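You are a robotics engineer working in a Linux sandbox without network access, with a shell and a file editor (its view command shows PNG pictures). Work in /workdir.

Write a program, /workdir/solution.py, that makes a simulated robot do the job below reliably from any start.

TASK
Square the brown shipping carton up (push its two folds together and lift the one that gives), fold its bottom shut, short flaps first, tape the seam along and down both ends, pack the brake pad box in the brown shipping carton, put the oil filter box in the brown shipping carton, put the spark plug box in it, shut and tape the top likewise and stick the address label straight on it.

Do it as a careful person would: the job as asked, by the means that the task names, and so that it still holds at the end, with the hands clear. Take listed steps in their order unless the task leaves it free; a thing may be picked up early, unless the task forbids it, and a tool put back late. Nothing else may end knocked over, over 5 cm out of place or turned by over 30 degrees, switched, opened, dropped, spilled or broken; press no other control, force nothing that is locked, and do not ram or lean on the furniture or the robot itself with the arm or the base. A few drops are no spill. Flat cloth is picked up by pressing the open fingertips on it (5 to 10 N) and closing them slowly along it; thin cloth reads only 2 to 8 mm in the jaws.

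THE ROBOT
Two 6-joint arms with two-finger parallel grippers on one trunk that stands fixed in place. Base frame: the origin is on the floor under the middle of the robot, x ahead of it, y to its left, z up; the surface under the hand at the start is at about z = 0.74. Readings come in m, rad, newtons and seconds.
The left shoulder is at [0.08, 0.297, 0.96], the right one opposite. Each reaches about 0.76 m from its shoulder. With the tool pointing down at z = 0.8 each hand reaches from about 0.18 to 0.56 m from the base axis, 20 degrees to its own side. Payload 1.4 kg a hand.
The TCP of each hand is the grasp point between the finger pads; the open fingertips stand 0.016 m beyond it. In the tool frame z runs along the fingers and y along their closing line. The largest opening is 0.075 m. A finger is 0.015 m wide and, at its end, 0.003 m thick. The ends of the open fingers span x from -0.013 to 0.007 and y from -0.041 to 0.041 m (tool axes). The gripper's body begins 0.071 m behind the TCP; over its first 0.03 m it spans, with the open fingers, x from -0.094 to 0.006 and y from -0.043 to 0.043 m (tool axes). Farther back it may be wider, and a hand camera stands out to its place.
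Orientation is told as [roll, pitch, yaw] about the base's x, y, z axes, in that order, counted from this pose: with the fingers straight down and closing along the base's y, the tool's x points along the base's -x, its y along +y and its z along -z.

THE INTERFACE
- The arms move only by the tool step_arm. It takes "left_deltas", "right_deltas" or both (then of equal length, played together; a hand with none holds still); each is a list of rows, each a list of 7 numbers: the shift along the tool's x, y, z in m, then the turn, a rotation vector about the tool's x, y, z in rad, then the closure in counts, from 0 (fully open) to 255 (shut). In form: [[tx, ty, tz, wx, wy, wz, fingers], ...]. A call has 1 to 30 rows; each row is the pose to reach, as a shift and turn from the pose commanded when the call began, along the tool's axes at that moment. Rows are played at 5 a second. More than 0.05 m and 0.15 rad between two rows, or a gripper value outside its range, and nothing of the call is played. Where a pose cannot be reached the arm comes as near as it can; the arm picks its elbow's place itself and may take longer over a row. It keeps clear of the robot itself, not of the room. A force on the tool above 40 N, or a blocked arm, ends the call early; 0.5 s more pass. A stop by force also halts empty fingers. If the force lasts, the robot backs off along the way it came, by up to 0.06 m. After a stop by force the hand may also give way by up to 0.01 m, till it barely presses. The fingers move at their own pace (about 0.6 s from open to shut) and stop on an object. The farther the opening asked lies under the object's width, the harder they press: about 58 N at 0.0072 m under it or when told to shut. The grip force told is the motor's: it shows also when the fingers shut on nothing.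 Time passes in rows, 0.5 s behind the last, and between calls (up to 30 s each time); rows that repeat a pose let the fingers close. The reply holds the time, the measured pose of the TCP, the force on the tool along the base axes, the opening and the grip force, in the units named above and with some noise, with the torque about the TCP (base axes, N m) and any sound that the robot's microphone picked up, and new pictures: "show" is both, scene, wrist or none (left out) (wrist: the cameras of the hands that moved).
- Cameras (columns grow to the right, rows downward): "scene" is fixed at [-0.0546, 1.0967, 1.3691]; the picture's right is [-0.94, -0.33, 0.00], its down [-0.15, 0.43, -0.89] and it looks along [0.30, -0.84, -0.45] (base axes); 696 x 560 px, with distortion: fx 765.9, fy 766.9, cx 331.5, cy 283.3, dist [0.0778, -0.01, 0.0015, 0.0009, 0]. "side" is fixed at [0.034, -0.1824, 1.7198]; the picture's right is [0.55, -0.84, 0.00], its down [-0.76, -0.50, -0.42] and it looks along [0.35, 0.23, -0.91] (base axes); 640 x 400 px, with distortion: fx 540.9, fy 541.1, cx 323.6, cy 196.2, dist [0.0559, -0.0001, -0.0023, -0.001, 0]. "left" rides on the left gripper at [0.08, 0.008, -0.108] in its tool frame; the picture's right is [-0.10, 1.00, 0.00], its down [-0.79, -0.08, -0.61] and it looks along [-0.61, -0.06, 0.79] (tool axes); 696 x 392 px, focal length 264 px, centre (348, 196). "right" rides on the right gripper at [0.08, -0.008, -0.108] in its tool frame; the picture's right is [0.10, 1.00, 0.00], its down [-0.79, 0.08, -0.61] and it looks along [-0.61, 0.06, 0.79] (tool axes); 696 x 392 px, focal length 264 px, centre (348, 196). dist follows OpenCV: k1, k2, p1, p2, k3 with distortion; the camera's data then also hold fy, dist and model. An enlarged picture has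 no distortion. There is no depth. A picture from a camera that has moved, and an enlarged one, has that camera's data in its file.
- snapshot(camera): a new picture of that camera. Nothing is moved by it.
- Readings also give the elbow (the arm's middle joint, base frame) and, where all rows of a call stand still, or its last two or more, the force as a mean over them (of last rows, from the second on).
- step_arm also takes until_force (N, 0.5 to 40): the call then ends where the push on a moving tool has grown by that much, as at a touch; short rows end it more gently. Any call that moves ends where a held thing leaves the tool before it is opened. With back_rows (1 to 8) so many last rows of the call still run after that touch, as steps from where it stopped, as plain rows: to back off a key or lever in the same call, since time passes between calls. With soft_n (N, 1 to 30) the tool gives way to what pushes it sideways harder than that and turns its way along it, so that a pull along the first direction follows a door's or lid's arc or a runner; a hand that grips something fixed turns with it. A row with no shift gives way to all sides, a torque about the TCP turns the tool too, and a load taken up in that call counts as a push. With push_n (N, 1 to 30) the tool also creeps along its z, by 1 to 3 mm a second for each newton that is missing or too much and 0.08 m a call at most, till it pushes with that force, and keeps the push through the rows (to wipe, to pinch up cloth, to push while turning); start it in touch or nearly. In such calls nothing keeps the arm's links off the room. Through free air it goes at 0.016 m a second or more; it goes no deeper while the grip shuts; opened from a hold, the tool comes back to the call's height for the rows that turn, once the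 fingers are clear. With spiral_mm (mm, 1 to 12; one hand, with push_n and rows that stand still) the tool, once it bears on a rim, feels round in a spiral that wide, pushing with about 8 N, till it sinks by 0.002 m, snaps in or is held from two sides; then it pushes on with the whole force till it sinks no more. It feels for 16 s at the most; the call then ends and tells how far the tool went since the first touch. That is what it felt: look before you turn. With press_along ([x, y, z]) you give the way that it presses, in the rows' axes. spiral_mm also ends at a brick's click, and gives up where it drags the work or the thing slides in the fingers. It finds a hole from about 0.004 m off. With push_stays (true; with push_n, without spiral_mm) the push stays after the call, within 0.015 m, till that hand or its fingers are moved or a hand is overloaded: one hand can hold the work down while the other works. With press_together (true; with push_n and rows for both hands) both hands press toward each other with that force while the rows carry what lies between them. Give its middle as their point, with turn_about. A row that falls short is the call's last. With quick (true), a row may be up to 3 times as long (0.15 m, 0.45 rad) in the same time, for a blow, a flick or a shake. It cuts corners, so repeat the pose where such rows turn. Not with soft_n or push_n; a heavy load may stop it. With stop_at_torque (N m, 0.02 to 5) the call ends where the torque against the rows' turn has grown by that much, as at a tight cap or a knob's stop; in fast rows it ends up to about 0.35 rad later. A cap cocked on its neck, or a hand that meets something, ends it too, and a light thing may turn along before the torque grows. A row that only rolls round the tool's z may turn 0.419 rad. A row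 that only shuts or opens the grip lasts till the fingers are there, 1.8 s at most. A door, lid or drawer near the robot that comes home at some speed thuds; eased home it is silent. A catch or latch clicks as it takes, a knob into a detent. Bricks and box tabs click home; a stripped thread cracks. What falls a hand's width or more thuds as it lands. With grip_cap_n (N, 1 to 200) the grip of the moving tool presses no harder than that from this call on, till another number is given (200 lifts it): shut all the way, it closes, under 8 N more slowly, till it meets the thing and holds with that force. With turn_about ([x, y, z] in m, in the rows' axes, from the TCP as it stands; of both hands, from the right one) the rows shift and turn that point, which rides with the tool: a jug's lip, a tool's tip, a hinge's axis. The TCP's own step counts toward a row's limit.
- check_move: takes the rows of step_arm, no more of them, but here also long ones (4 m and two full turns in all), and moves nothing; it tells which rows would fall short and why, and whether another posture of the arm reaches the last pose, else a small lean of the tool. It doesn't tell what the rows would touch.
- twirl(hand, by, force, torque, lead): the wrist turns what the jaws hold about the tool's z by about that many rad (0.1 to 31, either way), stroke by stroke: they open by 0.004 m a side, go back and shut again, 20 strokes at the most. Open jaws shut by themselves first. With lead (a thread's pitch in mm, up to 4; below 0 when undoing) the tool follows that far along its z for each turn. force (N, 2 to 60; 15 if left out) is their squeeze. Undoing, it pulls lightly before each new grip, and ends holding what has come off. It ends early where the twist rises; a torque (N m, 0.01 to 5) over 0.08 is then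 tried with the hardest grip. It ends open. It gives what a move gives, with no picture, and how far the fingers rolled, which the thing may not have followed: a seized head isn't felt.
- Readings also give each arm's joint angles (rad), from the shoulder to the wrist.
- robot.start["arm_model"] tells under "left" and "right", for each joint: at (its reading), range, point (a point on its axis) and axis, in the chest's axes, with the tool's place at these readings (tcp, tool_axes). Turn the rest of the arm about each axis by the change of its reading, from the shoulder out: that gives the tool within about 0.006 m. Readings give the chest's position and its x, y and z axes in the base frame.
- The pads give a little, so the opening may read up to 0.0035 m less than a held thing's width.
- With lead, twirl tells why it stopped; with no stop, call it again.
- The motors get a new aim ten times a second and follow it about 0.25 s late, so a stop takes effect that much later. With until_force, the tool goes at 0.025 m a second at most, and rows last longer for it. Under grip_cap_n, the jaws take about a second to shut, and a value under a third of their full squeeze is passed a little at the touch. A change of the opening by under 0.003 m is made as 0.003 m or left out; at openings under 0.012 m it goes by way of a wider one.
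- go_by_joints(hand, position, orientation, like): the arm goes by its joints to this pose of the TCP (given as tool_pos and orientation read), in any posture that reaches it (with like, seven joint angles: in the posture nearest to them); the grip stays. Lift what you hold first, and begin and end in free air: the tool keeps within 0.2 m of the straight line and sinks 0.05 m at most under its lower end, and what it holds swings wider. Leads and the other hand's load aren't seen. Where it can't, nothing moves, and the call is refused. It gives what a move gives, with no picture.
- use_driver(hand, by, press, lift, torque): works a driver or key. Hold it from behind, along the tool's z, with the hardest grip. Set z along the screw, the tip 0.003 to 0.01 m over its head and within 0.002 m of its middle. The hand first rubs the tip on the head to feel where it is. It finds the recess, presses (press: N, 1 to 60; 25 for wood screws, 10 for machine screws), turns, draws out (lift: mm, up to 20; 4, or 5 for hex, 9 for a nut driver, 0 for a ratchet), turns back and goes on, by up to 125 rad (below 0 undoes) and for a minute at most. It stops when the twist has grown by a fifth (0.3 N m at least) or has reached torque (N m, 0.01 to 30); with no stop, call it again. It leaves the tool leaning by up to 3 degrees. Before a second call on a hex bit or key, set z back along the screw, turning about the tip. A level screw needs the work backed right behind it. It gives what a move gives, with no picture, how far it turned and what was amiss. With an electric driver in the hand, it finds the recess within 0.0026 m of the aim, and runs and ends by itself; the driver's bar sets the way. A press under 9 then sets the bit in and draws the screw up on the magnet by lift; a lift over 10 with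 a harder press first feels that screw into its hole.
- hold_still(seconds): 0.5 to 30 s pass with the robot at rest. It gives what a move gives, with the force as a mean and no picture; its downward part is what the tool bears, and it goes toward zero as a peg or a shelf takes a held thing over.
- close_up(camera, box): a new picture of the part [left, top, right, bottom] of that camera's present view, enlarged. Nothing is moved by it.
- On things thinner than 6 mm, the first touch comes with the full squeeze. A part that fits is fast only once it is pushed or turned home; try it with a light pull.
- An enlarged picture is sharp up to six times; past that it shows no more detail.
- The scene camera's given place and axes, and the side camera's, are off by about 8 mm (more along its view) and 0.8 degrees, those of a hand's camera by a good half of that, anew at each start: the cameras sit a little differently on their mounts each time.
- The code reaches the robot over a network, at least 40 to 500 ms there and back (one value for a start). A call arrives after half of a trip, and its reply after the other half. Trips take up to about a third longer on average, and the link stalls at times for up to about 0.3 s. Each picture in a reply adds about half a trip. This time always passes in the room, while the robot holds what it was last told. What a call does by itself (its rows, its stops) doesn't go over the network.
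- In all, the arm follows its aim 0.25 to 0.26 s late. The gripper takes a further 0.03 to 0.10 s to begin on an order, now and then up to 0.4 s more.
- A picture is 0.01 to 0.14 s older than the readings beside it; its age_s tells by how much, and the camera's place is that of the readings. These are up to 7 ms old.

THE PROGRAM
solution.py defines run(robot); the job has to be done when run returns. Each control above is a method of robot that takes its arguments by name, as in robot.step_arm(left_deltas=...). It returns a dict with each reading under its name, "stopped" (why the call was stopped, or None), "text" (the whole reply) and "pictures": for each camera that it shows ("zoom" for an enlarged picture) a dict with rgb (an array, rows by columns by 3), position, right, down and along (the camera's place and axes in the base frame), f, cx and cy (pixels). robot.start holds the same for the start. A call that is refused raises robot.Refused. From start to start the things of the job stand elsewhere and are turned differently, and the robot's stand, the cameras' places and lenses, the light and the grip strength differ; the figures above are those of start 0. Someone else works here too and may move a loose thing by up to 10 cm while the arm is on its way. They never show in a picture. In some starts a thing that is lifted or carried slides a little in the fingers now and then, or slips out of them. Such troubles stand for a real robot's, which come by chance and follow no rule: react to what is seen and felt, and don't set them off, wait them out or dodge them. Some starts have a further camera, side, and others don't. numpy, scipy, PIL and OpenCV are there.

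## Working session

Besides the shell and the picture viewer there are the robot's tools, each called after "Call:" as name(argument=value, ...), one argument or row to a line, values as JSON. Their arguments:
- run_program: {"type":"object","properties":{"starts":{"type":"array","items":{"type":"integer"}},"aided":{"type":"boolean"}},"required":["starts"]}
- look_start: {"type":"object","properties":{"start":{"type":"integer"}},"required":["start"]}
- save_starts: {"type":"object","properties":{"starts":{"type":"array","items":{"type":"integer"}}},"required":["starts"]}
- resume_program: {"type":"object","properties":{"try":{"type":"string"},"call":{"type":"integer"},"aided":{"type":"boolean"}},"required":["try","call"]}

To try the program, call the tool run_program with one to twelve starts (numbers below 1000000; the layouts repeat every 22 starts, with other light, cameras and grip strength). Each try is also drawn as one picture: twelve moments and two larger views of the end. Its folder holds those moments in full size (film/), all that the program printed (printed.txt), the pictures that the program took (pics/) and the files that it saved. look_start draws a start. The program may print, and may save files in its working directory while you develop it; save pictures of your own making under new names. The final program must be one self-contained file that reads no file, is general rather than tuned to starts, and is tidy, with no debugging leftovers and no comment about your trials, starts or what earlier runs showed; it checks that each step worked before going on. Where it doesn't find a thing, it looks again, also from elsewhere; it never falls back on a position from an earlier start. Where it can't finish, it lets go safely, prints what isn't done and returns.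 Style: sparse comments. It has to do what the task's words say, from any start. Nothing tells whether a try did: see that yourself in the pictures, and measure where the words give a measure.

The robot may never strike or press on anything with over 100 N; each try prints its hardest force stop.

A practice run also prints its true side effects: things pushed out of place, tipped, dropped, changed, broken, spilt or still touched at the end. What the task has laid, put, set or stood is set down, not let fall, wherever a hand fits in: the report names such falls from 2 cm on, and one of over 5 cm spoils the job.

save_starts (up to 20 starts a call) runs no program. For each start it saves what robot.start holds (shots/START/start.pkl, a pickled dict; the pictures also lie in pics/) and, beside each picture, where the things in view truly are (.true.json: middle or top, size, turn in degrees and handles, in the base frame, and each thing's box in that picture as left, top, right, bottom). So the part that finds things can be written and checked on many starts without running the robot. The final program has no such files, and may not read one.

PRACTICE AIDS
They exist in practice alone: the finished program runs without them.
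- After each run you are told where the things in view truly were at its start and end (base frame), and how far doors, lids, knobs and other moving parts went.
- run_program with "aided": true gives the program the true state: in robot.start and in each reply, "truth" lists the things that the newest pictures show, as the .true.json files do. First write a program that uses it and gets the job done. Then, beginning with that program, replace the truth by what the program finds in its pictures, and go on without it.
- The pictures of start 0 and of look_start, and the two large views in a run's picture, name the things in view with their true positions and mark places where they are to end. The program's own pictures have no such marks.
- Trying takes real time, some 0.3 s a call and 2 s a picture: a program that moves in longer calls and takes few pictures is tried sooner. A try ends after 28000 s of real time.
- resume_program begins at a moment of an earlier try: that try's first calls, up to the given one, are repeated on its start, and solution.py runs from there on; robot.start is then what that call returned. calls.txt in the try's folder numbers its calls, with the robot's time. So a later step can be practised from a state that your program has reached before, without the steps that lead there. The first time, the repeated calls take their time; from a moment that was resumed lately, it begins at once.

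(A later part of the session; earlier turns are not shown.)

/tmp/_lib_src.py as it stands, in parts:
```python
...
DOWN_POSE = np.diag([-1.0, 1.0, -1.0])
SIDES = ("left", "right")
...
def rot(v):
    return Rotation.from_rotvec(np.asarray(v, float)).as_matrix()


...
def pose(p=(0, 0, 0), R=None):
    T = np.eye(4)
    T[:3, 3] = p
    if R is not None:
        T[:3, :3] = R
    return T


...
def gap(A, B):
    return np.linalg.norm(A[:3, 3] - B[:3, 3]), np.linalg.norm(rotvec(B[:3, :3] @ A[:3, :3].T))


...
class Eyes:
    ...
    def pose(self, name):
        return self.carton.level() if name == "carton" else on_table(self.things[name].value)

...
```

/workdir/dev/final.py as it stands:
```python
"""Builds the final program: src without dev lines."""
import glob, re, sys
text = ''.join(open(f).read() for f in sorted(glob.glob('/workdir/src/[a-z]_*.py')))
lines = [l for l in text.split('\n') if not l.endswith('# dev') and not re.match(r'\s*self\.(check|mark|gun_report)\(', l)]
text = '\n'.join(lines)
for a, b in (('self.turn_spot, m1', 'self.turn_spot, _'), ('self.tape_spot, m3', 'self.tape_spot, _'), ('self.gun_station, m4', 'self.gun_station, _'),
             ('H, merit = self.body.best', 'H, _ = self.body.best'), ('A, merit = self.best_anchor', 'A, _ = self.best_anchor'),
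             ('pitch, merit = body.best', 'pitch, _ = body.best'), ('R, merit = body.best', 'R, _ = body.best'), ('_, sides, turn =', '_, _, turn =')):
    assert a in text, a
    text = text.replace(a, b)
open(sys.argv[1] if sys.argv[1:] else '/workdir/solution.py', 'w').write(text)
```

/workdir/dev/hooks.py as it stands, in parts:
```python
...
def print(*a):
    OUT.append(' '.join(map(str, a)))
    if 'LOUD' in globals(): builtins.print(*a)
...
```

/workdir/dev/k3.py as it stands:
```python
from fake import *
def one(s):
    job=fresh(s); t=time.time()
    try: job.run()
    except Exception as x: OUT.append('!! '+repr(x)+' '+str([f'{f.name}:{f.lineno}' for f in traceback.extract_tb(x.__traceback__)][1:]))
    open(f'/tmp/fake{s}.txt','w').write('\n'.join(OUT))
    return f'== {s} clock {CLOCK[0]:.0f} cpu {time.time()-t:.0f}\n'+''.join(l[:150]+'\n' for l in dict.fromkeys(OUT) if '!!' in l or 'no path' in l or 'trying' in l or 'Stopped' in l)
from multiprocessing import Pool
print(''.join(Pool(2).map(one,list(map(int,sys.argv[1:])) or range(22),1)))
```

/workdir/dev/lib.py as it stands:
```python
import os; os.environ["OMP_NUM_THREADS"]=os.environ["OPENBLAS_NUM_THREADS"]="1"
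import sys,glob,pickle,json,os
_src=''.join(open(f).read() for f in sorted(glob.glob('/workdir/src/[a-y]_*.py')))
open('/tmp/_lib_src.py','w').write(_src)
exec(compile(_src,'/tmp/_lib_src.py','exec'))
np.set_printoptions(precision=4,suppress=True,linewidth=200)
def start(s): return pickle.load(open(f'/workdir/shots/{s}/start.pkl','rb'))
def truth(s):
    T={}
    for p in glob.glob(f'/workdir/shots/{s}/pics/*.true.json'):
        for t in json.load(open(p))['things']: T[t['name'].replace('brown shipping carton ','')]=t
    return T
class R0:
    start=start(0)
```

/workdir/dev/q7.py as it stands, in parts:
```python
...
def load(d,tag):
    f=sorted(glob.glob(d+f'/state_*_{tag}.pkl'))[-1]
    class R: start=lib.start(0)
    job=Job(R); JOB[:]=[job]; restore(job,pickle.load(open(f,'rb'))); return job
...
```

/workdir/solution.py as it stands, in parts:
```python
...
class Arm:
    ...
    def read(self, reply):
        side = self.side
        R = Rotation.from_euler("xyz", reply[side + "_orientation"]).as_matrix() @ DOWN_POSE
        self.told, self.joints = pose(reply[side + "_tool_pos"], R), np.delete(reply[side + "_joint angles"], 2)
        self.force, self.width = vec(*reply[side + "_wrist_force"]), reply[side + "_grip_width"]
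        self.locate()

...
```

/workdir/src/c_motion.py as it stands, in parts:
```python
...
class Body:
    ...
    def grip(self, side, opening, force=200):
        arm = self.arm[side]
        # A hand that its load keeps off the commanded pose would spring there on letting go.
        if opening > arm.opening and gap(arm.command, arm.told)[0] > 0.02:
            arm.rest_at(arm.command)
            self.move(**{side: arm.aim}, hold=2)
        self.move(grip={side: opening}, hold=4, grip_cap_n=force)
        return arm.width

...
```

```bash
cd /workdir/dev; cat > q14.py <<'EOF'
import sys, glob
from lib import *
for run in sorted(glob.glob('../runs/%s_*' % sys.argv[1])):
    L=pickle.load(open(run+'/log.pkl','rb')); out=[]
    for s in SIDES:
        cmd=None; last=None; clo=0
        for l in L:
            r=l['r']
            if s+'_tool_pos' not in r: continue
            told=pose(r[s+'_tool_pos'],Rotation.from_euler("xyz", r[s+"_orientation"]).as_matrix()@DOWN_POSE)
            if l['name']=='go_by_joints' and l['kw']['hand']==s: cmd=pose(l['kw']['position'],Rotation.from_euler("xyz", l['kw']["orientation"]).as_matrix()@DOWN_POSE)
            elif s+'_deltas' in l['kw'] and cmd is not None:
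                d=l['kw'][s+'_deltas'][-1]
                if 'grip_cap_n' in l['kw'] and d[6]<clo: out.append(f"{s[0]}{l['n']}:{1000*gap(cmd,last)[0]:.0f}/{1000*gap(told,last)[0]:.0f}")
                clo=d[6]
                cmd=told if r['stopped'] else cmd@pose(d[:3],rot(d[3:6]))
            if r.get('stopped'): cmd=told
            last=told
    print(run[8:],' '.join(out))
EOF
python3 q14.py 067
```

```text
067_start26 l61:0/0 l79:8/0 l102:0/1 l438:24/3 l465:0/0 l493:0/0 r41:15/2 r335:11/5 r651:14/1 r681:11/0 r740:7/2
067_start28 l81:0/0 l106:18/10 l131:0/0 l524:0/1 l557:32/19 l585:0/0 r39:15/3 r410:8/3 r743:13/1 r777:15/3 r830:10/0
067_start31 l63:0/0 l87:26/16 l421:0/1 l449:0/0 l477:0/0 r41:12/0 r317:24/4 r630:14/2 r663:11/3 r722:10/0
067_start36 l63:0/0 l88:0/1 l113:0/0 l443:0/1 l468:25/12 l500:0/0 r42:11/0 r334:14/2 r674:9/2 r714:92/43 r737:19/5 r792:6/0
067_start4 l66:0/0 l94:0/0 l499:0/1 l530:24/2 l565:0/0 r44:11/1 r378:12/3 r739:21/5 r776:14/1 r843:9/1
067_start40 l69:21/1 l93:0/0 l471:0/1 l502:0/0 l533:0/0 r45:16/1 r352:16/2 r700:13/1 r737:15/1 r800:9/1
067_start41 l72:0/0 l97:18/4 l127:22/2 l509:0/0 l543:22/9 l573:0/0 r48:15/2 r386:14/1 r738:15/1 r780:12/0 r840:9/1
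067_start44 l71:17/9 l97:0/0 l122:27/13 l487:0/1 l517:0/0 l550:0/0 r45:12/1 r363:9/4 r722:12/1 r759:9/1 r820:8/0
067_start47 l67:0/0 l93:0/0 l115:24/13 l496:0/1 l510:12/0 l543:25/14 l572:0/0 r44:14/0 r393:17/2 r723:17/9 r760:13/4 r825:9/1
067_start49 l67:0/0 l101:0/0 l130:23/13 l537:0/1 l572:0/0 l602:0/0 r43:12/0 r415:12/1 r766:10/1 r803:9/2 r869:9/1
067_start60 l61:0/0 l83:20/2 l131:0/0 l468:0/1 l497:24/10 l525:0/0 r40:16/1 r109:0/0 r357:12/1 r682:18/1 r718:14/1 r777:8/1
067_start82 l64:0/0 l95:20/10 l142:0/0 l519:0/1 l547:0/0 l575:0/0 r39:13/1 r117:0/0 r407:7/5 r733:21/2 r768:13/2 r825:9/2
```

```bash
cd /workdir/dev; sed -i 's/gap(arm.command, arm.told)\[0\] > 0.02:/gap(arm.command, arm.told)[0] > 0.016:/' ../src/c_motion.py; timeout 500 python3 k3.py 0 5 14 2>&1 | tail -5; cd ..; python3 dev/final.py; python3 -c "import solution"; wc solution.py; grep -n "#" solution.py | grep -v "# ----" | cut -c1-200; grep -n "print(" solution.py
```

```text
== 0 clock 867 cpu 18
== 5 clock 862 cpu 18
== 14 clock 861 cpu 17

  2390  15024 125160 solution.py
199:# Readings are off by joint offsets, a shift and a tilt of the base, and the sag of shoulder and wrist; least so at the hub.
523:            # Open fingers that come off a surface count as having lost it; then, as after a short row, the other rows still apply.
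556:        # A hand that its load keeps off the commanded pose would spring there on letting go.
666:# The gun's frame: origin under the handle's middle, x toward the roller, z up while it lies on its plate.
758:# Colours are log ratios of red and blue to green, and log brightness. Hues count from the table's: middle, and spread by shade.
1136:# Where the left hand looks from: place, and yaw, pitch and roll in degrees. The right hand mirrors it.
1170:            # Tape counts as card; card counts for less in front of the leaflet, which has pictures of cartons.
1259:        # Beside the table, walls and the robot are as grey as the leaflet and the feeder.
1525:    # How far above the fold's hinge the fingertips aim: too high, they ride over it; too low, they slip off it later.
1586:            # Under this load the wrist gives way sideways and down, unless it is steered against.
1732:    # The roller's way: along the seam, over the lid, the handle's lean in degrees, and the push ahead and down.
1923:    # Where each box goes: across and along the carton, the hand's pitch in degrees, and the grip's offset from its middle.
1924:    # The two long boxes are set against the end walls, so that neither comes to lie on the other.
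2258:                print(trouble)
2262:                print(f"trying to {what}: {trouble}")
2384:                print(f"Stopped: {trouble}. Not done: {', '.join(list(steps)[k:])}.")
2386:        print("The carton is packed, taped and labelled.")
```

```bash
cd /workdir; cat > dev/lint.py <<'EOF'
import ast, re
src = open('/workdir/solution.py').read(); tree = ast.parse(src)
for f in ast.walk(tree):
    if isinstance(f, ast.FunctionDef):
        st = {n.id for n in ast.walk(f) if isinstance(n, ast.Name) and isinstance(n.ctx, ast.Store)} | {a.arg for a in f.args.args}
        ld = {n.id for n in ast.walk(f) if isinstance(n, ast.Name) and isinstance(n.ctx, ast.Load)}
        for n in st - ld - {'_', 'self'}: print('unused local', f.name, f.lineno, n)
        if len(re.findall(r'\b%s\b' % f.name, src)) < 2: print('unused def', f.name)
ld = {n.id for n in ast.walk(tree) if isinstance(n, ast.Name) and isinstance(n.ctx, ast.Load)} | {n.attr for n in ast.walk(tree) if isinstance(n, ast.Attribute) and isinstance(n.ctx, ast.Load)}
for n in ast.walk(tree):
    if isinstance(n, ast.Name) and isinstance(n.ctx, ast.Store) and n.id not in ld and n.id != '_': print('unused name', n.id, n.lineno)
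    if isinstance(n, ast.Attribute) and isinstance(n.ctx, ast.Store) and n.attr not in ld: print('unused attr', n.attr, n.lineno)
    if isinstance(n, ast.alias) and (n.asname or n.name) not in ld: print('unused import', n.name)
print('max line', max(map(len, src.split('\n'))), [w for w in ('open(', 'truth', 'pickle', 'dev') if w in src])
EOF
python3 dev/lint.py; head -20 solution.py
```

```text
max line 166 []
import contextlib
import functools
import itertools
import math
import re

import cv2
import numpy as np
from scipy import ndimage
from scipy.linalg import block_diag
from scipy.sparse.csgraph import dijkstra
from scipy.spatial.transform import Rotation

UP = np.array([0.0, 0.0, 1.0])
DOWN_POSE = np.diag([-1.0, 1.0, -1.0])
SIDES = ("left", "right")
rad = math.radians
deg = math.degrees
```

Call:
run_program(
  starts=[2200,2201,2202,2203,2204,2205,2206,2207,2208,2209,2210,2211],
)

```text
start 2200: the program ran to its end; ended at 1150 s after 882 calls; force stops 0; side effects: none; picture: runs/068_start2200/film.png
truly, at the start (base frame, m): brown shipping carton middle [0.347, 0.117, 0.742], turned -102.0 degrees; brake pad box middle [0.38, 0.291, 0.754], turned 161.0 degrees; brown shipping carton inside top [0.303, 0.127, 0.818], turned -102.0 degrees; oil filter box middle [0.512, 0.064, 0.761], turned 162.0 degrees; spark plug box middle [0.313, 0.41, 0.752], turned -6.0 degrees; address label middle [0.369, -0.284, 0.815], turned -101.0 degrees; brown shipping carton back bottom flap middle [0.228, -0.01, 0.751], turned to 0.0 degrees (shut 90.0, open 0.0); brown shipping carton back wall middle [0.315, -0.029, 0.751], turned to 178.0 degrees (shut 90.0, open 0.0); brown shipping carton back top flap middle [0.402, -0.048, 0.751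], turned to 0.0 degrees (shut 90.0, open 0.0); brown shipping carton front bottom flap middle [0.26, 0.136, 0.742], turned to 0.0 degrees (shut 90.0, open 0.0); brown shipping carton left bottom flap middle [0.27, 0.165, 0.748], turned to 0.0 degrees (shut 90.0, open 0.0); brown shipping carton left wall middle [0.353, 0.147, 0.748], turned to 2.0 degrees (shut 90.0, open 0.0); brown shipping carton front top flap middle [0.434, 0.098, 0.742], turned to 0.0 degrees (shut 90.0, open 0.0); brown shipping carton left top flap middle [0.436, 0.129, 0.748], turned to 0.0 degrees (shut 90.0, open 0.0); label feeder middle [0.395, -0.289, 0.777], turned -101.0 degrees; leaflet middle [0.686, -0.041, 0.873], turned -89.0 degrees
truly, at the end (base frame, m): brown shipping carton middle [0.466, 0.02, 0.792], turned -92.0 degrees; address label middle [0.364, 0.025, 0.845], turned -1.0 degrees; label feeder middle [0.395, -0.289, 0.777], turned -101.0 degrees; red tape gun middle [0.431, -0.468, 0.769], turned 1.0 degrees; brown shipping carton left wall middle [0.393, 0.126, 0.792], turned to 87.7 degrees (shut 90.0, open 0.0); brown shipping carton left top flap middle [0.393, 0.088, 0.839], turned to 90.0 degrees (shut 90.0, open 0.0); brown shipping carton back top flap middle [0.35, 0.018, 0.843], turned to 90.3 degrees (shut 90.0, open 0.0); brown shipping carton right wall middle [0.385, -0.087, 0.792], turned to 87.7 degrees (shut 90.0, open 0.0); brown shipping carton front top flap middle [0.428, 0.021, 0.843], turned to 90.2 degrees (shut 90.0, open 0.0); brown shipping carton right top flap middle [0.385, -0.049, 0.839], turned to 90.0 degrees (shut 90.0, open 0.0); brown shipping carton back wall middle [0.312, 0.019, 0.792], turned to 92.3 degrees (shut 90.0,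 open 0.0)
truly, parts that move: brown shipping carton back bottom flap turns from 90 (shut) to 0 (open) degrees: 0 at the start, 0 to 90.3 on the way, 90 at the end; brown shipping carton back wall turns from 90 (shut) to 0 (open) degrees: 178 at the start, 45 to 178 on the way, 92.3 at the end; brown shipping carton back top flap turns from 90 (shut) to 0 (open) degrees: 0 at the start, -1.4 to 90.3 on the way, 90.3 at the end; brown shipping carton front bottom flap turns from 90 (shut) to 0 (open) degrees: 0 at the start, 0 to 90.4 on the way, 90 at the end; brown shipping carton left bottom flap turns from 90 (shut) to 0 (open) degrees: 0 at the start, 0 to 158.1 on the way, 89.7 at the end; brown shipping carton left wall turns from 90 (shut) to 0 (open) degrees: 2 at the start, 2 to 135 on the way, 87.7 at the end; brown shipping carton front top flap turns from 90 (shut) to 0 (open) degrees: 0 at the start, -10.4 to 90.3 on the way, 90.2 at the end; brown shipping carton left top flap turns from 90 (shut) to 0 (open) degrees: 0 at the start, -49.2 to 146.3 on the way, 90 at the end
trying to square the carton: the fingers have slipped off the fold
The carton is packed, taped and labelled.

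start 2201: the program ran to its end; ended at 1175 s after 927 calls; force stops 0; side effects: none; picture: runs/068_start2201/film.png
truly, at the start (base frame, m): brown shipping carton middle [0.407, -0.108, 0.742], turned -88.0 degrees; brake pad box middle [0.44, 0.07, 0.754], turned -83.0 degrees; brown shipping carton inside top [0.362, -0.11, 0.818], turned -88.0 degrees; oil filter box middle [0.578, -0.116, 0.761], turned -14.0 degrees; spark plug box middle [0.307, 0.151, 0.752], turned -37.0 degrees; address label middle [0.513, -0.46, 0.815], turned -88.0 degrees; brown shipping carton back wall middle [0.412, -0.258, 0.751], turned to 178.0 degrees (shut 90.0, open 0.0); brown shipping carton back bottom flap middle [0.323, -0.261, 0.751], turned to 0.0 degrees (shut 90.0, open 0.0); brown shipping carton right wall middle [0.413, -0.289, 0.744], turned to 2.0 degrees (shut 90.0, open 0.0); brown shipping carton right bottom flap middle [0.328, -0.291, 0.744], turned to -0.0 degrees (shut 90.0, open 0.0); brown shipping carton back top flap middle [0.501, -0.255, 0.751], turned to 0.0 degrees (shut 90.0, open 0.0); brown shipping carton right top flap middle [0.498, -0.286, 0.744], turned to -0.0 degrees (shut 90.0, open 0.0); brown shipping carton left bottom flap middle [0.321, -0.081, 0.748], turned to 0.0 degrees (shut 90.0, open 0.0); brown shipping carton front bottom flap middle [0.318, -0.111, 0.742], turned to 0.0 degrees (shut 90.0, open 0.0); brown shipping carton left wall middle [0.406, -0.078, 0.748], turned to 2.0 degrees (shut 90.0, open 0.0); brown shipping carton front top flap middle [0.496, -0.106, 0.742], turned to 0.0 degrees (shut 90.0, open 0.0)
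truly, at the end (base frame, m): brown shipping carton middle [0.463, 0.02, 0.792], turned -92.0 degrees; address label middle [0.357, 0.027, 0.845], turned -2.0 degrees; brown shipping carton left wall middle [0.39, 0.127, 0.792], turned to 87.6 degrees (shut 90.0, open 0.0); brown shipping carton left top flap middle [0.39, 0.088, 0.839], turned to 90.0 degrees (shut 90.0, open 0.0); label feeder middle [0.539, -0.459, 0.777], turned -88.0 degrees; red tape gun middle [0.455, -0.587, 0.769], turned 1.0 degrees; brown shipping carton back top flap middle [0.347, 0.018, 0.843], turned to 90.3 degrees (shut 90.0, open 0.0); brown shipping carton right wall middle [0.382, -0.087, 0.792], turned to 87.6 degrees (shut 90.0, open 0.0); brown shipping carton front top flap middle [0.425, 0.021, 0.843], turned to 90.2 degrees (shut 90.0, open 0.0); brown shipping carton right top flap middle [0.382, -0.049, 0.839], turned to 90.0 degrees (shut 90.0, open 0.0); brown shipping carton back wall middle [0.309, 0.02, 0.792], turned to 92.4 degrees (shut 90.0, open 0.0); brown shipping carton back bottom flap middle [0.347, 0.018, 0.742], turned to 90.0 degrees (shut 90.0, open 0.0); brown shipping carton front bottom flap middle [0.425, 0.021, 0.742], turned to 90.0 degrees (shut 90.0, open 0.0)
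truly, parts that move: brown shipping carton back wall turns from 90 (shut) to 0 (open) degrees: 178 at the start, 45 to 178 on the way, 92.4 at the end; brown shipping carton back bottom flap turns from 90 (shut) to 0 (open) degrees: 0 at the start, -1.5 to 90.3 on the way, 90 at the end; brown shipping carton right wall turns from 90 (shut) to 0 (open) degrees: 2 at the start, 2 to 135 on the way, 87.6 at the end; brown shipping carton right bottom flap turns from 90 (shut) to 0 (open) degrees: -0 at the start, -0 to 152.5 on the way, 89.7 at the end; brown shipping carton back top flap turns from 90 (shut) to 0 (open) degrees: 0 at the start, -0.5 to 90.3 on the way, 90.3 at the end; brown shipping carton right top flap turns from 90 (shut) to 0 (open) degrees: -0 at the start, -34.8 to 150.5 on the way, 90 at the end; brown shipping carton left bottom flap turns from 90 (shut) to 0 (open) degrees: 0 at the start, 0 to 154.4 on the way, 89.7 at the end; brown shipping carton front bottom flap turns from 90 (shut) to 0 (open) degrees: 0 at the start, -1.5 to 90.3 on the way, 90 at the end
trying to square the carton: the fingers have slipped off the fold
trying to square the carton: the fingers have slipped off the fold
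trying to square the carton: the fingers have slipped off the fold
The carton is packed, taped and labelled.

start 2202: the program ran to its end; ended at 1170 s after 826 calls; force stops 0; side effects: none; picture: runs/068_start2202/film.png
truly, at the start (base frame, m): brown shipping carton middle [0.502, 0.044, 0.742], turned -92.0 degrees; brake pad box middle [0.478, 0.267, 0.754], turned 5.0 degrees; brown shipping carton inside top [0.457, 0.046, 0.818], turned -92.0 degrees; oil filter box middle [0.681, 0.178, 0.761], turned -159.0 degrees; spark plug box middle [0.401, 0.404, 0.752], turned -125.0 degrees; address label middle [0.585, -0.314, 0.815], turned -92.0 degrees; brown shipping carton back bottom flap middle [0.408, -0.103, 0.751], turned to 0.0 degrees (shut 90.0, open 0.0); brown shipping carton left bottom flap middle [0.418, 0.077, 0.748], turned to 0.0 degrees (shut 90.0, open 0.0); brown shipping carton front bottom flap middle [0.413, 0.047, 0.742], turned to 0.0 degrees (shut 90.0, open 0.0); brown shipping carton back wall middle [0.497, -0.106, 0.751], turned to 178.0 degrees (shut 90.0, open 0.0); brown shipping carton left wall middle [0.503, 0.074, 0.748], turned to 2.0 degrees (shut 90.0, open 0.0); brown shipping carton back top flap middle [0.585, -0.109, 0.751], turned to 0.0 degrees (shut 90.0, open 0.0); brown shipping carton left top flap middle [0.587, 0.071, 0.748], turned to 0.0 degrees (shut 90.0, open 0.0); brown shipping carton front top flap middle [0.59, 0.041, 0.742], turned to 0.0 degrees (shut 90.0, open 0.0)
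truly, at the end (base frame, m): brown shipping carton middle [0.485, 0.019, 0.792], turned -92.0 degrees; address label middle [0.382, 0.023, 0.845], turned -1.0 degrees; brown shipping carton left wall middle [0.412, 0.125, 0.792], turned to 87.5 degrees (shut 90.0, open 0.0); brown shipping carton left top flap middle [0.412, 0.087, 0.839], turned to 90.0 degrees (shut 90.0, open 0.0); red tape gun middle [0.517, -0.437, 0.769], turned -2.0 degrees; brown shipping carton back top flap middle [0.37, 0.017, 0.843], turned to 90.3 degrees (shut 90.0, open 0.0); brown shipping carton right wall middle [0.404, -0.088, 0.792], turned to 87.5 degrees (shut 90.0, open 0.0); label feeder middle [0.611, -0.315, 0.777], turned -92.0 degrees; brown shipping carton right top flap middle [0.404, -0.05, 0.839], turned to 90.0 degrees (shut 90.0, open 0.0); brown shipping carton back wall middle [0.331, 0.018, 0.792], turned to 92.5 degrees (shut 90.0, open 0.0); brown shipping carton front top flap middle [0.447, 0.02, 0.843], turned to 90.2 degrees (shut 90.0, open 0.0)
truly, parts that move: brown shipping carton back bottom flap turns from 90 (shut) to 0 (open) degrees: 0 at the start, 0 to 90.3 on the way, 90 at the end; brown shipping carton left bottom flap turns from 90 (shut) to 0 (open) degrees: 0 at the start, 0 to 152.8 on the way, 89.7 at the end; brown shipping carton front bottom flap turns from 90 (shut) to 0 (open) degrees: 0 at the start, 0 to 90.3 on the way, 90 at the end; brown shipping carton back wall turns from 90 (shut) to 0 (open) degrees: 178 at the start, 45 to 178 on the way, 92.5 at the end; brown shipping carton left wall turns from 90 (shut) to 0 (open) degrees: 2 at the start, 2 to 135 on the way, 87.5 at the end; brown shipping carton back top flap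 turns from 90 (shut) to 0 (open) degrees: 0 at the start, 0 to 90.3 on the way, 90.3 at the end; brown shipping carton left top flap turns from 90 (shut) to 0 (open) degrees: 0 at the start, -55.1 to 146.2 on the way, 90 at the end; brown shipping carton front top flap turns from 90 (shut) to 0 (open) degrees: 0 at the start, -9.5 to 90.3 on the way, 90.2 at the end
The carton is packed, taped and labelled.

start 2203: the program ran to its end; ended at 1119 s after 867 calls; force stops 0; side effects: none; picture: runs/068_start2203/film.png
truly, at the start (base frame, m): brown shipping carton middle [0.423, -0.062, 0.742], turned -97.0 degrees; brake pad box middle [0.496, 0.211, 0.754], turned 80.0 degrees; brown shipping carton inside top [0.379, -0.057, 0.818], turned -97.0 degrees; oil filter box middle [0.519, 0.075, 0.761], turned 72.0 degrees; spark plug box middle [0.404, 0.26, 0.752], turned -132.0 degrees; address label middle [0.475, -0.426, 0.815], turned -97.0 degrees; brown shipping carton back bottom flap middle [0.317, -0.2, 0.751], turned to 0.0 degrees (shut 90.0, open 0.0); brown shipping carton back wall middle [0.405, -0.211, 0.751], turned to 178.0 degrees (shut 90.0, open 0.0); brown shipping carton back top flap middle [0.493, -0.222, 0.751], turned to 0.0 degrees (shut 90.0, open 0.0); brown shipping carton front bottom flap middle [0.335, -0.051, 0.742], turned to 0.0 degrees (shut 90.0, open 0.0); brown shipping carton left bottom flap middle [0.343, -0.022, 0.748], turned to 0.0 degrees (shut 90.0, open 0.0); brown shipping carton left wall middle [0.427, -0.032, 0.748], turned to 2.0 degrees (shut 90.0, open 0.0); brown shipping carton front top flap middle [0.511, -0.073, 0.742], turned to 0.0 degrees (shut 90.0, open 0.0);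 brown shipping carton left top flap middle [0.511, -0.043, 0.748], turned to 0.0 degrees (shut 90.0, open 0.0); label feeder middle [0.5, -0.429, 0.777], turned -97.0 degrees; red tape gun middle [0.398, -0.542, 0.769], turned -7.0 degrees
truly, at the end (base frame, m): brown shipping carton middle [0.466, 0.02, 0.792], turned -92.0 degrees; address label middle [0.364, 0.024, 0.845], turned -1.0 degrees; red tape gun middle [0.403, -0.547, 0.769], turned -7.0 degrees; label feeder middle [0.5, -0.429, 0.777], turned -97.0 degrees; brown shipping carton left wall middle [0.392, 0.126, 0.792], turned to 87.7 degrees (shut 90.0, open 0.0); brown shipping carton left top flap middle [0.393, 0.088, 0.839], turned to 90.0 degrees (shut 90.0, open 0.0); brown shipping carton back top flap middle [0.351, 0.017, 0.843], turned to 90.3 degrees (shut 90.0, open 0.0); brown shipping carton right wall middle [0.387, -0.088, 0.792], turned to 87.7 degrees (shut 90.0, open 0.0); brown shipping carton right top flap middle [0.386, -0.05, 0.839], turned to 90.0 degrees (shut 90.0, open 0.0); brown shipping carton front top flap middle [0.428, 0.021, 0.843], turned to 90.2 degrees (shut 90.0, open 0.0); brown shipping carton back wall middle [0.313, 0.018, 0.792], turned to 92.3 degrees (shut 90.0, open 0.0)
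truly, parts that move: brown shipping carton back bottom flap turns from 90 (shut) to 0 (open) degrees: 0 at the start, -1.5 to 90.3 on the way, 90 at the end; brown shipping carton back wall turns from 90 (shut) to 0 (open) degrees: 178 at the start, 45 to 178 on the way, 92.3 at the end; brown shipping carton back top flap turns from 90 (shut) to 0 (open) degrees: 0 at the start, 0 to 90.3 on the way, 90.3 at the end; brown shipping carton front bottom flap turns from 90 (shut) to 0 (open) degrees: 0 at the start, -1.5 to 90.3 on the way, 90 at the end; brown shipping carton left bottom flap turns from 90 (shut) to 0 (open) degrees: 0 at the start, 0 to 149.5 on the way, 89.7 at the end; brown shipping carton left wall turns from 90 (shut) to 0 (open) degrees: 2 at the start, 2 to 135 on the way, 87.7 at the end; brown shipping carton front top flap turns from 90 (shut) to 0 (open) degrees: 0 at the start, -9.1 to 90.3 on the way, 90.2 at the end; brown shipping carton left top flap turns from 90 (shut) to 0 (open) degrees: 0 at the start, -50.6 to 146.3 on the way, 90 at the end
The carton is packed, taped and labelled.

start 2204: the program ran to its end; ended at 1121 s after 832 calls; force stops 0; side effects: none; picture: runs/068_start2204/film.png
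truly, at the start (base frame, m): brown shipping carton middle [0.481, 0.116, 0.742], turned -101.0 degrees; brake pad box middle [0.375, 0.45, 0.754], turned 37.0 degrees; brown shipping carton inside top [0.437, 0.125, 0.818], turned -101.0 degrees; oil filter box middle [0.456, 0.333, 0.761], turned -177.0 degrees; spark plug box middle [0.308, 0.228, 0.752], turned -133.0 degrees; address label middle [0.419, -0.251, 0.815], turned -82.0 degrees; brown shipping carton back bottom flap middle [0.365, -0.014, 0.751], turned to 0.0 degrees (shut 90.0, open 0.0); brown shipping carton right bottom flap middle [0.363, -0.045, 0.744], turned to -0.0 degrees (shut 90.0, open 0.0); brown shipping carton back wall middle [0.453, -0.031, 0.751], turned to 178.0 degrees (shut 90.0, open 0.0); brown shipping carton left bottom flap middle [0.403, 0.162, 0.748], turned to 0.0 degrees (shut 90.0, open 0.0); brown shipping carton front bottom flap middle [0.393, 0.133, 0.742], turned to 0.0 degrees (shut 90.0, open 0.0); brown shipping carton left wall middle [0.486, 0.146, 0.748], turned to 2.0 degrees (shut 90.0, open 0.0); label feeder middle [0.445, -0.248, 0.777], turned -82.0 degrees; brown shipping carton back top flap middle [0.54, -0.048, 0.751], turned to 0.0 degrees (shut 90.0, open 0.0); brown shipping carton left top flap middle [0.57, 0.13, 0.748], turned to 0.0 degrees (shut 90.0, open 0.0); brown shipping carton front top flap middle [0.568, 0.1, 0.742], turned to 0.0 degrees (shut 90.0, open 0.0)
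truly, at the end (base frame, m): brown shipping carton middle [0.465, 0.02, 0.792], turned -93.0 degrees; address label middle [0.362, 0.025, 0.845], turned -2.0 degrees; label feeder middle [0.445, -0.248, 0.777], turned -82.0 degrees; brown shipping carton left wall middle [0.393, 0.127, 0.792], turned to 87.6 degrees (shut 90.0, open 0.0); brown shipping carton left top flap middle [0.393, 0.089, 0.839], turned to 90.0 degrees (shut 90.0, open 0.0); red tape gun middle [0.533, -0.49, 0.769], turned 13.0 degrees; brown shipping carton back top flap middle [0.35, 0.019, 0.843], turned to 90.3 degrees (shut 90.0, open 0.0); brown shipping carton right wall middle [0.384, -0.086, 0.792], turned to 87.6 degrees (shut 90.0, open 0.0); brown shipping carton front top flap middle [0.427, 0.022, 0.843], turned to 90.2 degrees (shut 90.0, open 0.0); brown shipping carton right top flap middle [0.384, -0.048, 0.839], turned to 90.0 degrees (shut 90.0, open 0.0); brown shipping carton back wall middle [0.312, 0.021, 0.792], turned to 92.4 degrees (shut 90.0, open 0.0); brown shipping carton back bottom flap middle [0.35, 0.019, 0.742], turned to 90.0 degrees (shut 90.0, open 0.0); brown shipping carton front bottom flap middle [0.427, 0.022, 0.742], turned to 90.0 degrees (shut 90.0, open 0.0)
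truly, parts that move: brown shipping carton back bottom flap turns from 90 (shut) to 0 (open) degrees: 0 at the start, 0 to 90.4 on the way, 90 at the end; brown shipping carton right bottom flap turns from 90 (shut) to 0 (open) degrees: -0 at the start, -0 to 152.6 on the way, 89.7 at the end; brown shipping carton back wall turns from 90 (shut) to 0 (open) degrees: 178 at the start, 45 to 178 on the way, 92.4 at the end; brown shipping carton left bottom flap turns from 90 (shut) to 0 (open) degrees: 0 at the start, 0 to 154.8 on the way, 89.7 at the end; brown shipping carton front bottom flap turns from 90 (shut) to 0 (open) degrees: 0 at the start, 0 to 90.3 on the way, 90 at the end; brown shipping carton left wall turns from 90 (shut) to 0 (open) degrees: 2 at the start, 2 to 135 on the way, 87.6 at the end; brown shipping carton back top flap turns from 90 (shut) to 0 (open) degrees: 0 at the start, 0 to 90.3 on the way, 90.3 at the end; brown shipping carton left top flap turns from 90 (shut) to 0 (open) degrees: 0 at the start, -51.6 to 146.2 on the way, 90 at the end
The carton is packed, taped and labelled.

start 2205: the program ran to its end; ended at 1178 s after 890 calls; force stops 0; side effects: none; picture: runs/068_start2205/film.png
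truly, at the start (base frame, m): brown shipping carton middle [0.378, 0.035, 0.742], turned -83.0 degrees; brake pad box middle [0.407, 0.219, 0.754], turned 141.0 degrees; brown shipping carton inside top [0.334, 0.029, 0.818], turned -83.0 degrees; oil filter box middle [0.606, 0.286, 0.761], turned 99.0 degrees; spark plug box middle [0.267, 0.338, 0.752], turned 69.0 degrees; address label middle [0.509, -0.316, 0.815], turned -98.0 degrees; brown shipping carton back bottom flap middle [0.309, -0.125, 0.751], turned to 0.0 degrees (shut 90.0, open 0.0); brown shipping carton back wall middle [0.397, -0.114, 0.751], turned to 178.0 degrees (shut 90.0, open 0.0); brown shipping carton front bottom flap middle [0.29, 0.024, 0.742], turned to 0.0 degrees (shut 90.0, open 0.0); brown shipping carton left bottom flap middle [0.29, 0.054, 0.748], turned to 0.0 degrees (shut 90.0, open 0.0); brown shipping carton left wall middle [0.374, 0.065, 0.748], turned to 2.0 degrees (shut 90.0, open 0.0); brown shipping carton back top flap middle [0.485, -0.102, 0.751], turned to 0.0 degrees (shut 90.0, open 0.0); brown shipping carton front top flap middle [0.466, 0.046, 0.742], turned to 0.0 degrees (shut 90.0, open 0.0); brown shipping carton left top flap middle [0.458, 0.076, 0.748], turned to 0.0 degrees (shut 90.0, open 0.0); leaflet middle [0.653, -0.007, 0.873], turned -87.0 degrees; label feeder middle [0.535, -0.319, 0.777], turned -98.0 degrees
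truly, at the end (base frame, m): brown shipping carton middle [0.467, 0.019, 0.792], turned -92.0 degrees; address label middle [0.366, 0.024, 0.845], turned -2.0 degrees; red tape gun middle [0.417, -0.488, 0.769], turned -4.0 degrees; brown shipping carton left wall middle [0.395, 0.126, 0.792], turned to 87.7 degrees (shut 90.0, open 0.0); brown shipping carton left top flap middle [0.395, 0.087, 0.839], turned to 90.0 degrees (shut 90.0, open 0.0); label feeder middle [0.535, -0.319, 0.777], turned -98.0 degrees; brown shipping carton back top flap middle [0.352, 0.017, 0.843], turned to 90.3 degrees (shut 90.0, open 0.0); brown shipping carton right wall middle [0.386, -0.088, 0.792], turned to 87.7 degrees (shut 90.0, open 0.0); brown shipping carton right top flap middle [0.386, -0.05, 0.839], turned to 90.0 degrees (shut 90.0, open 0.0); brown shipping carton front top flap middle [0.429, 0.02, 0.843], turned to 90.2 degrees (shut 90.0, open 0.0); brown shipping carton back wall middle [0.314, 0.019, 0.792], turned to 92.3 degrees (shut 90.0, open 0.0)
truly, parts that move: brown shipping carton back bottom flap turns from 90 (shut) to 0 (open) degrees: 0 at the start, 0 to 90.3 on the way, 90 at the end; brown shipping carton back wall turns from 90 (shut) to 0 (open) degrees: 178 at the start, 45 to 178 on the way, 92.3 at the end; brown shipping carton front bottom flap turns from 90 (shut) to 0 (open) degrees: 0 at the start, 0 to 90.3 on the way, 90 at the end; brown shipping carton left bottom flap turns from 90 (shut) to 0 (open) degrees: 0 at the start, 0 to 152.3 on the way, 89.7 at the end; brown shipping carton left wall turns from 90 (shut) to 0 (open) degrees: 2 at the start, 2 to 135 on the way, 87.7 at the end; brown shipping carton back top flap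 turns from 90 (shut) to 0 (open) degrees: 0 at the start, -0.5 to 90.3 on the way, 90.3 at the end; brown shipping carton front top flap turns from 90 (shut) to 0 (open) degrees: 0 at the start, -7.7 to 90.3 on the way, 90.2 at the end; brown shipping carton left top flap turns from 90 (shut) to 0 (open) degrees: 0 at the start, -46.6 to 146.3 on the way, 90 at the end
The carton is packed, taped and labelled.

start 2206: the program ran to its end; ended at 1236 s after 886 calls; force stops 0; side effects: none; picture: runs/068_start2206/film.png
truly, at the start (base frame, m): brown shipping carton middle [0.489, -0.065, 0.742], turned -60.0 degrees; brake pad box middle [0.539, 0.133, 0.754], turned -6.0 degrees; brown shipping carton inside top [0.451, -0.088, 0.818], turned -60.0 degrees; oil filter box middle [0.556, 0.274, 0.761], turned 97.0 degrees; spark plug box middle [0.425, 0.194, 0.752], turned 113.0 degrees; address label middle [0.695, -0.322, 0.815], turned -84.0 degrees; brown shipping carton back bottom flap middle [0.489, -0.239, 0.751], turned to 0.0 degrees (shut 90.0, open 0.0); brown shipping carton right bottom flap middle [0.507, -0.263, 0.744], turned to -0.0 degrees (shut 90.0, open 0.0); red tape gun middle [0.601, -0.505, 0.769], turned -1.0 degrees
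truly, at the end (base frame, m): brown shipping carton middle [0.537, 0.017, 0.792], turned -94.0 degrees; address label middle [0.435, 0.022, 0.846], turned -4.0 degrees; brown shipping carton left wall middle [0.468, 0.126, 0.792], turned to 87.6 degrees (shut 90.0, open 0.0); brown shipping carton left top flap middle [0.467, 0.088, 0.839], turned to 90.0 degrees (shut 90.0, open 0.0); brown shipping carton back top flap middle [0.422, 0.019, 0.843], turned to 90.3 degrees (shut 90.0, open 0.0); brown shipping carton right wall middle [0.453, -0.087, 0.792], turned to 87.6 degrees (shut 90.0, open 0.0); brown shipping carton back wall middle [0.384, 0.021, 0.792], turned to 92.4 degrees (shut 90.0, open 0.0); red tape gun middle [0.596, -0.506, 0.769], turned -1.0 degrees; brown shipping carton right top flap middle [0.454, -0.049, 0.839], turned to 90.0 degrees (shut 90.0, open 0.0); brown shipping carton front top flap middle [0.499, 0.02, 0.843], turned to 90.2 degrees (shut 90.0, open 0.0); brown shipping carton back bottom flap middle [0.422, 0.019, 0.742], turned to 90.0 degrees (shut 90.0, open 0.0)
truly, parts that move: brown shipping carton back bottom flap turns from 90 (shut) to 0 (open) degrees: 0 at the start, 0 to 90.3 on the way, 90 at the end; brown shipping carton right bottom flap turns from 90 (shut) to 0 (open) degrees: -0 at the start, -0 to 152.8 on the way, 89.7 at the end; brown shipping carton right wall turns from 90 (shut) to 0 (open) degrees: 2 at the start, 2 to 135 on the way, 87.6 at the end; brown shipping carton back wall turns from 90 (shut) to 0 (open) degrees: 178 at the start, 45 to 178 on the way, 92.4 at the end; brown shipping carton front bottom flap turns from 90 (shut) to 0 (open) degrees: 0 at the start, 0 to 90.3 on the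 way, 90 at the end; brown shipping carton left bottom flap turns from 90 (shut) to 0 (open) degrees: 0 at the start, 0 to 151.8 on the way, 89.7 at the end; brown shipping carton right top flap turns from 90 (shut) to 0 (open) degrees: -0 at the start, -32 to 150.5 on the way, 90 at the end; brown shipping carton back top flap turns from 90 (shut) to 0 (open) degrees: 0 at the start, 0 to 90.3 on the way, 90.3 at the end
The carton is packed, taped and labelled.

start 2207: the program ran to its end; ended at 1078 s after 851 calls; force stops 0; side effects: none; picture: runs/068_start2207/film.png
truly, at the start (base frame, m): brown shipping carton middle [0.399, 0.037, 0.742], turned -96.0 degrees; brake pad box middle [0.581, 0.139, 0.754], turned 126.0 degrees; brown shipping carton inside top [0.355, 0.041, 0.818], turned -96.0 degrees; oil filter box middle [0.457, 0.212, 0.761], turned 88.0 degrees; spark plug box middle [0.576, 0.301, 0.752], turned -115.0 degrees; address label middle [0.486, -0.368, 0.815], turned -84.0 degrees; brown shipping carton back bottom flap middle [0.295, -0.103, 0.751], turned to 0.0 degrees (shut 90.0, open 0.0); brown shipping carton right bottom flap middle [0.296, -0.133, 0.744], turned to -0.0 degrees (shut 90.0, open 0.0); brown shipping carton back wall middle [0.384, -0.112, 0.751], turned to 178.0 degrees (shut 90.0, open 0.0); brown shipping carton back top flap middle [0.472, -0.122, 0.751], turned to 0.0 degrees (shut 90.0, open 0.0); brown shipping carton front bottom flap middle [0.311, 0.046, 0.742], turned to 0.0 degrees (shut 90.0, open 0.0); brown shipping carton left bottom flap middle [0.318, 0.076, 0.748], turned to 0.0 degrees (shut 90.0, open 0.0); brown shipping carton left wall middle [0.402, 0.067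, 0.748], turned to 2.0 degrees (shut 90.0, open 0.0); brown shipping carton front top flap middle [0.488, 0.028, 0.742], turned to 0.0 degrees (shut 90.0, open 0.0); brown shipping carton left top flap middle [0.487, 0.058, 0.748], turned to 0.0 degrees (shut 90.0, open 0.0); label feeder middle [0.512, -0.366, 0.777], turned -84.0 degrees
truly, at the end (base frame, m): brown shipping carton middle [0.486, 0.02, 0.792], turned -93.0 degrees; address label middle [0.383, 0.022, 0.845], turned -2.0 degrees; label feeder middle [0.512, -0.366, 0.777], turned -84.0 degrees; brown shipping carton left wall middle [0.414, 0.128, 0.792], turned to 87.7 degrees (shut 90.0, open 0.0); brown shipping carton left top flap middle [0.414, 0.089, 0.839], turned to 89.9 degrees (shut 90.0, open 0.0); red tape gun middle [0.454, -0.556, 0.769], turned -23.0 degrees; brown shipping carton back top flap middle [0.371, 0.02, 0.843], turned to 90.2 degrees (shut 90.0, open 0.0); brown shipping carton right wall middle [0.404, -0.086, 0.792], turned to 87.7 degrees (shut 90.0, open 0.0); brown shipping carton back wall middle [0.333, 0.022, 0.792], turned to 92.3 degrees (shut 90.0, open 0.0); brown shipping carton front top flap middle [0.448, 0.022, 0.843], turned to 90.2 degrees (shut 90.0, open 0.0); brown shipping carton right top flap middle [0.405, -0.048, 0.839], turned to 89.9 degrees (shut 90.0, open 0.0); brown shipping carton back bottom flap middle [0.371, 0.02, 0.742], turned to 90.0 degrees (shut 90.0, open 0.0)
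truly, parts that move: brown shipping carton back bottom flap turns from 90 (shut) to 0 (open) degrees: 0 at the start, 0 to 90.3 on the way, 90 at the end; brown shipping carton right bottom flap turns from 90 (shut) to 0 (open) degrees: -0 at the start, -0 to 150.8 on the way, 89.7 at the end; brown shipping carton back wall turns from 90 (shut) to 0 (open) degrees: 178 at the start, 45 to 178 on the way, 92.3 at the end; brown shipping carton back top flap turns from 90 (shut) to 0 (open) degrees: 0 at the start, -0.4 to 90.3 on the way, 90.2 at the end; brown shipping carton front bottom flap turns from 90 (shut) to 0 (open) degrees: 0 at the start, 0 to 90.3 on the way, 90 at the end; brown shipping carton left bottom flap turns from 90 (shut) to 0 (open) degrees: 0 at the start, 0 to 154.6 on the way, 89.8 at the end; brown shipping carton left wall turns from 90 (shut) to 0 (open) degrees: 2 at the start, 2 to 135 on the way, 87.7 at the end; brown shipping carton front top flap turns from 90 (shut) to 0 (open) degrees: 0 at the start, -7.2 to 90.3 on the way, 90.2 at the end
The carton is packed, taped and labelled.

start 2208: the program ran to its end; ended at 1564 s after 1061 calls; force stops 0; side effects: none; picture: runs/068_start2208/film.png
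truly, at the start (base frame, m): brown shipping carton middle [0.312, 0.014, 0.742], turned -76.0 degrees; brake pad box middle [0.491, 0.175, 0.754], turned 17.0 degrees; brown shipping carton inside top [0.269, 0.003, 0.818], turned -76.0 degrees; oil filter box middle [0.344, 0.378, 0.761], turned 48.0 degrees; spark plug box middle [0.307, 0.241, 0.752], turned -163.0 degrees; address label middle [0.457, -0.355, 0.815], turned -79.0 degrees; brown shipping carton front bottom flap middle [0.226, -0.008, 0.742], turned to 0.0 degrees (shut 90.0, open 0.0); brown shipping carton left bottom flap middle [0.222, 0.022, 0.748], turned to 0.0 degrees (shut 90.0, open 0.0); brown shipping carton back bottom flap middle [0.263, -0.153, 0.751], turned to 0.0 degrees (shut 90.0, open 0.0); brown shipping carton left wall middle [0.304, 0.043, 0.748], turned to 2.0 degrees (shut 90.0, open 0.0); brown shipping carton back wall middle [0.349, -0.131, 0.751], turned to 178.0 degrees (shut 90.0, open 0.0); brown shipping carton left top flap middle [0.386, 0.064, 0.748], turned to 0.0 degrees (shut 90.0, open 0.0); brown shipping carton front top flap middle [0.398, 0.036, 0.742], turned to 0.0 degrees (shut 90.0, open 0.0); brown shipping carton back top flap middle [0.435, -0.109, 0.751], turned to 0.0 degrees (shut 90.0, open 0.0); label feeder middle [0.482, -0.35, 0.777], turned -79.0 degrees
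truly, at the end (base frame, m): brown shipping carton middle [0.462, 0.019, 0.792], turned -92.0 degrees; address label middle [0.363, 0.024, 0.845], turned -1.0 degrees; label feeder middle [0.482, -0.35, 0.777], turned -79.0 degrees; brown shipping carton left wall middle [0.388, 0.125, 0.792], turned to 87.5 degrees (shut 90.0, open 0.0); brown shipping carton left top flap middle [0.389, 0.087, 0.839], turned to 90.0 degrees (shut 90.0, open 0.0); red tape gun middle [0.527, -0.528, 0.769], turned 14.0 degrees; brown shipping carton back top flap middle [0.346, 0.017, 0.843], turned to 90.3 degrees (shut 90.0, open 0.0); brown shipping carton right wall middle [0.382, -0.088, 0.792], turned to 87.5 degrees (shut 90.0, open 0.0); brown shipping carton right top flap middle [0.381, -0.05, 0.839], turned to 90.0 degrees (shut 90.0, open 0.0); brown shipping carton front top flap middle [0.424, 0.02, 0.843], turned to 90.2 degrees (shut 90.0, open 0.0); brown shipping carton back wall middle [0.308, 0.018, 0.792], turned to 92.5 degrees (shut 90.0, open 0.0)
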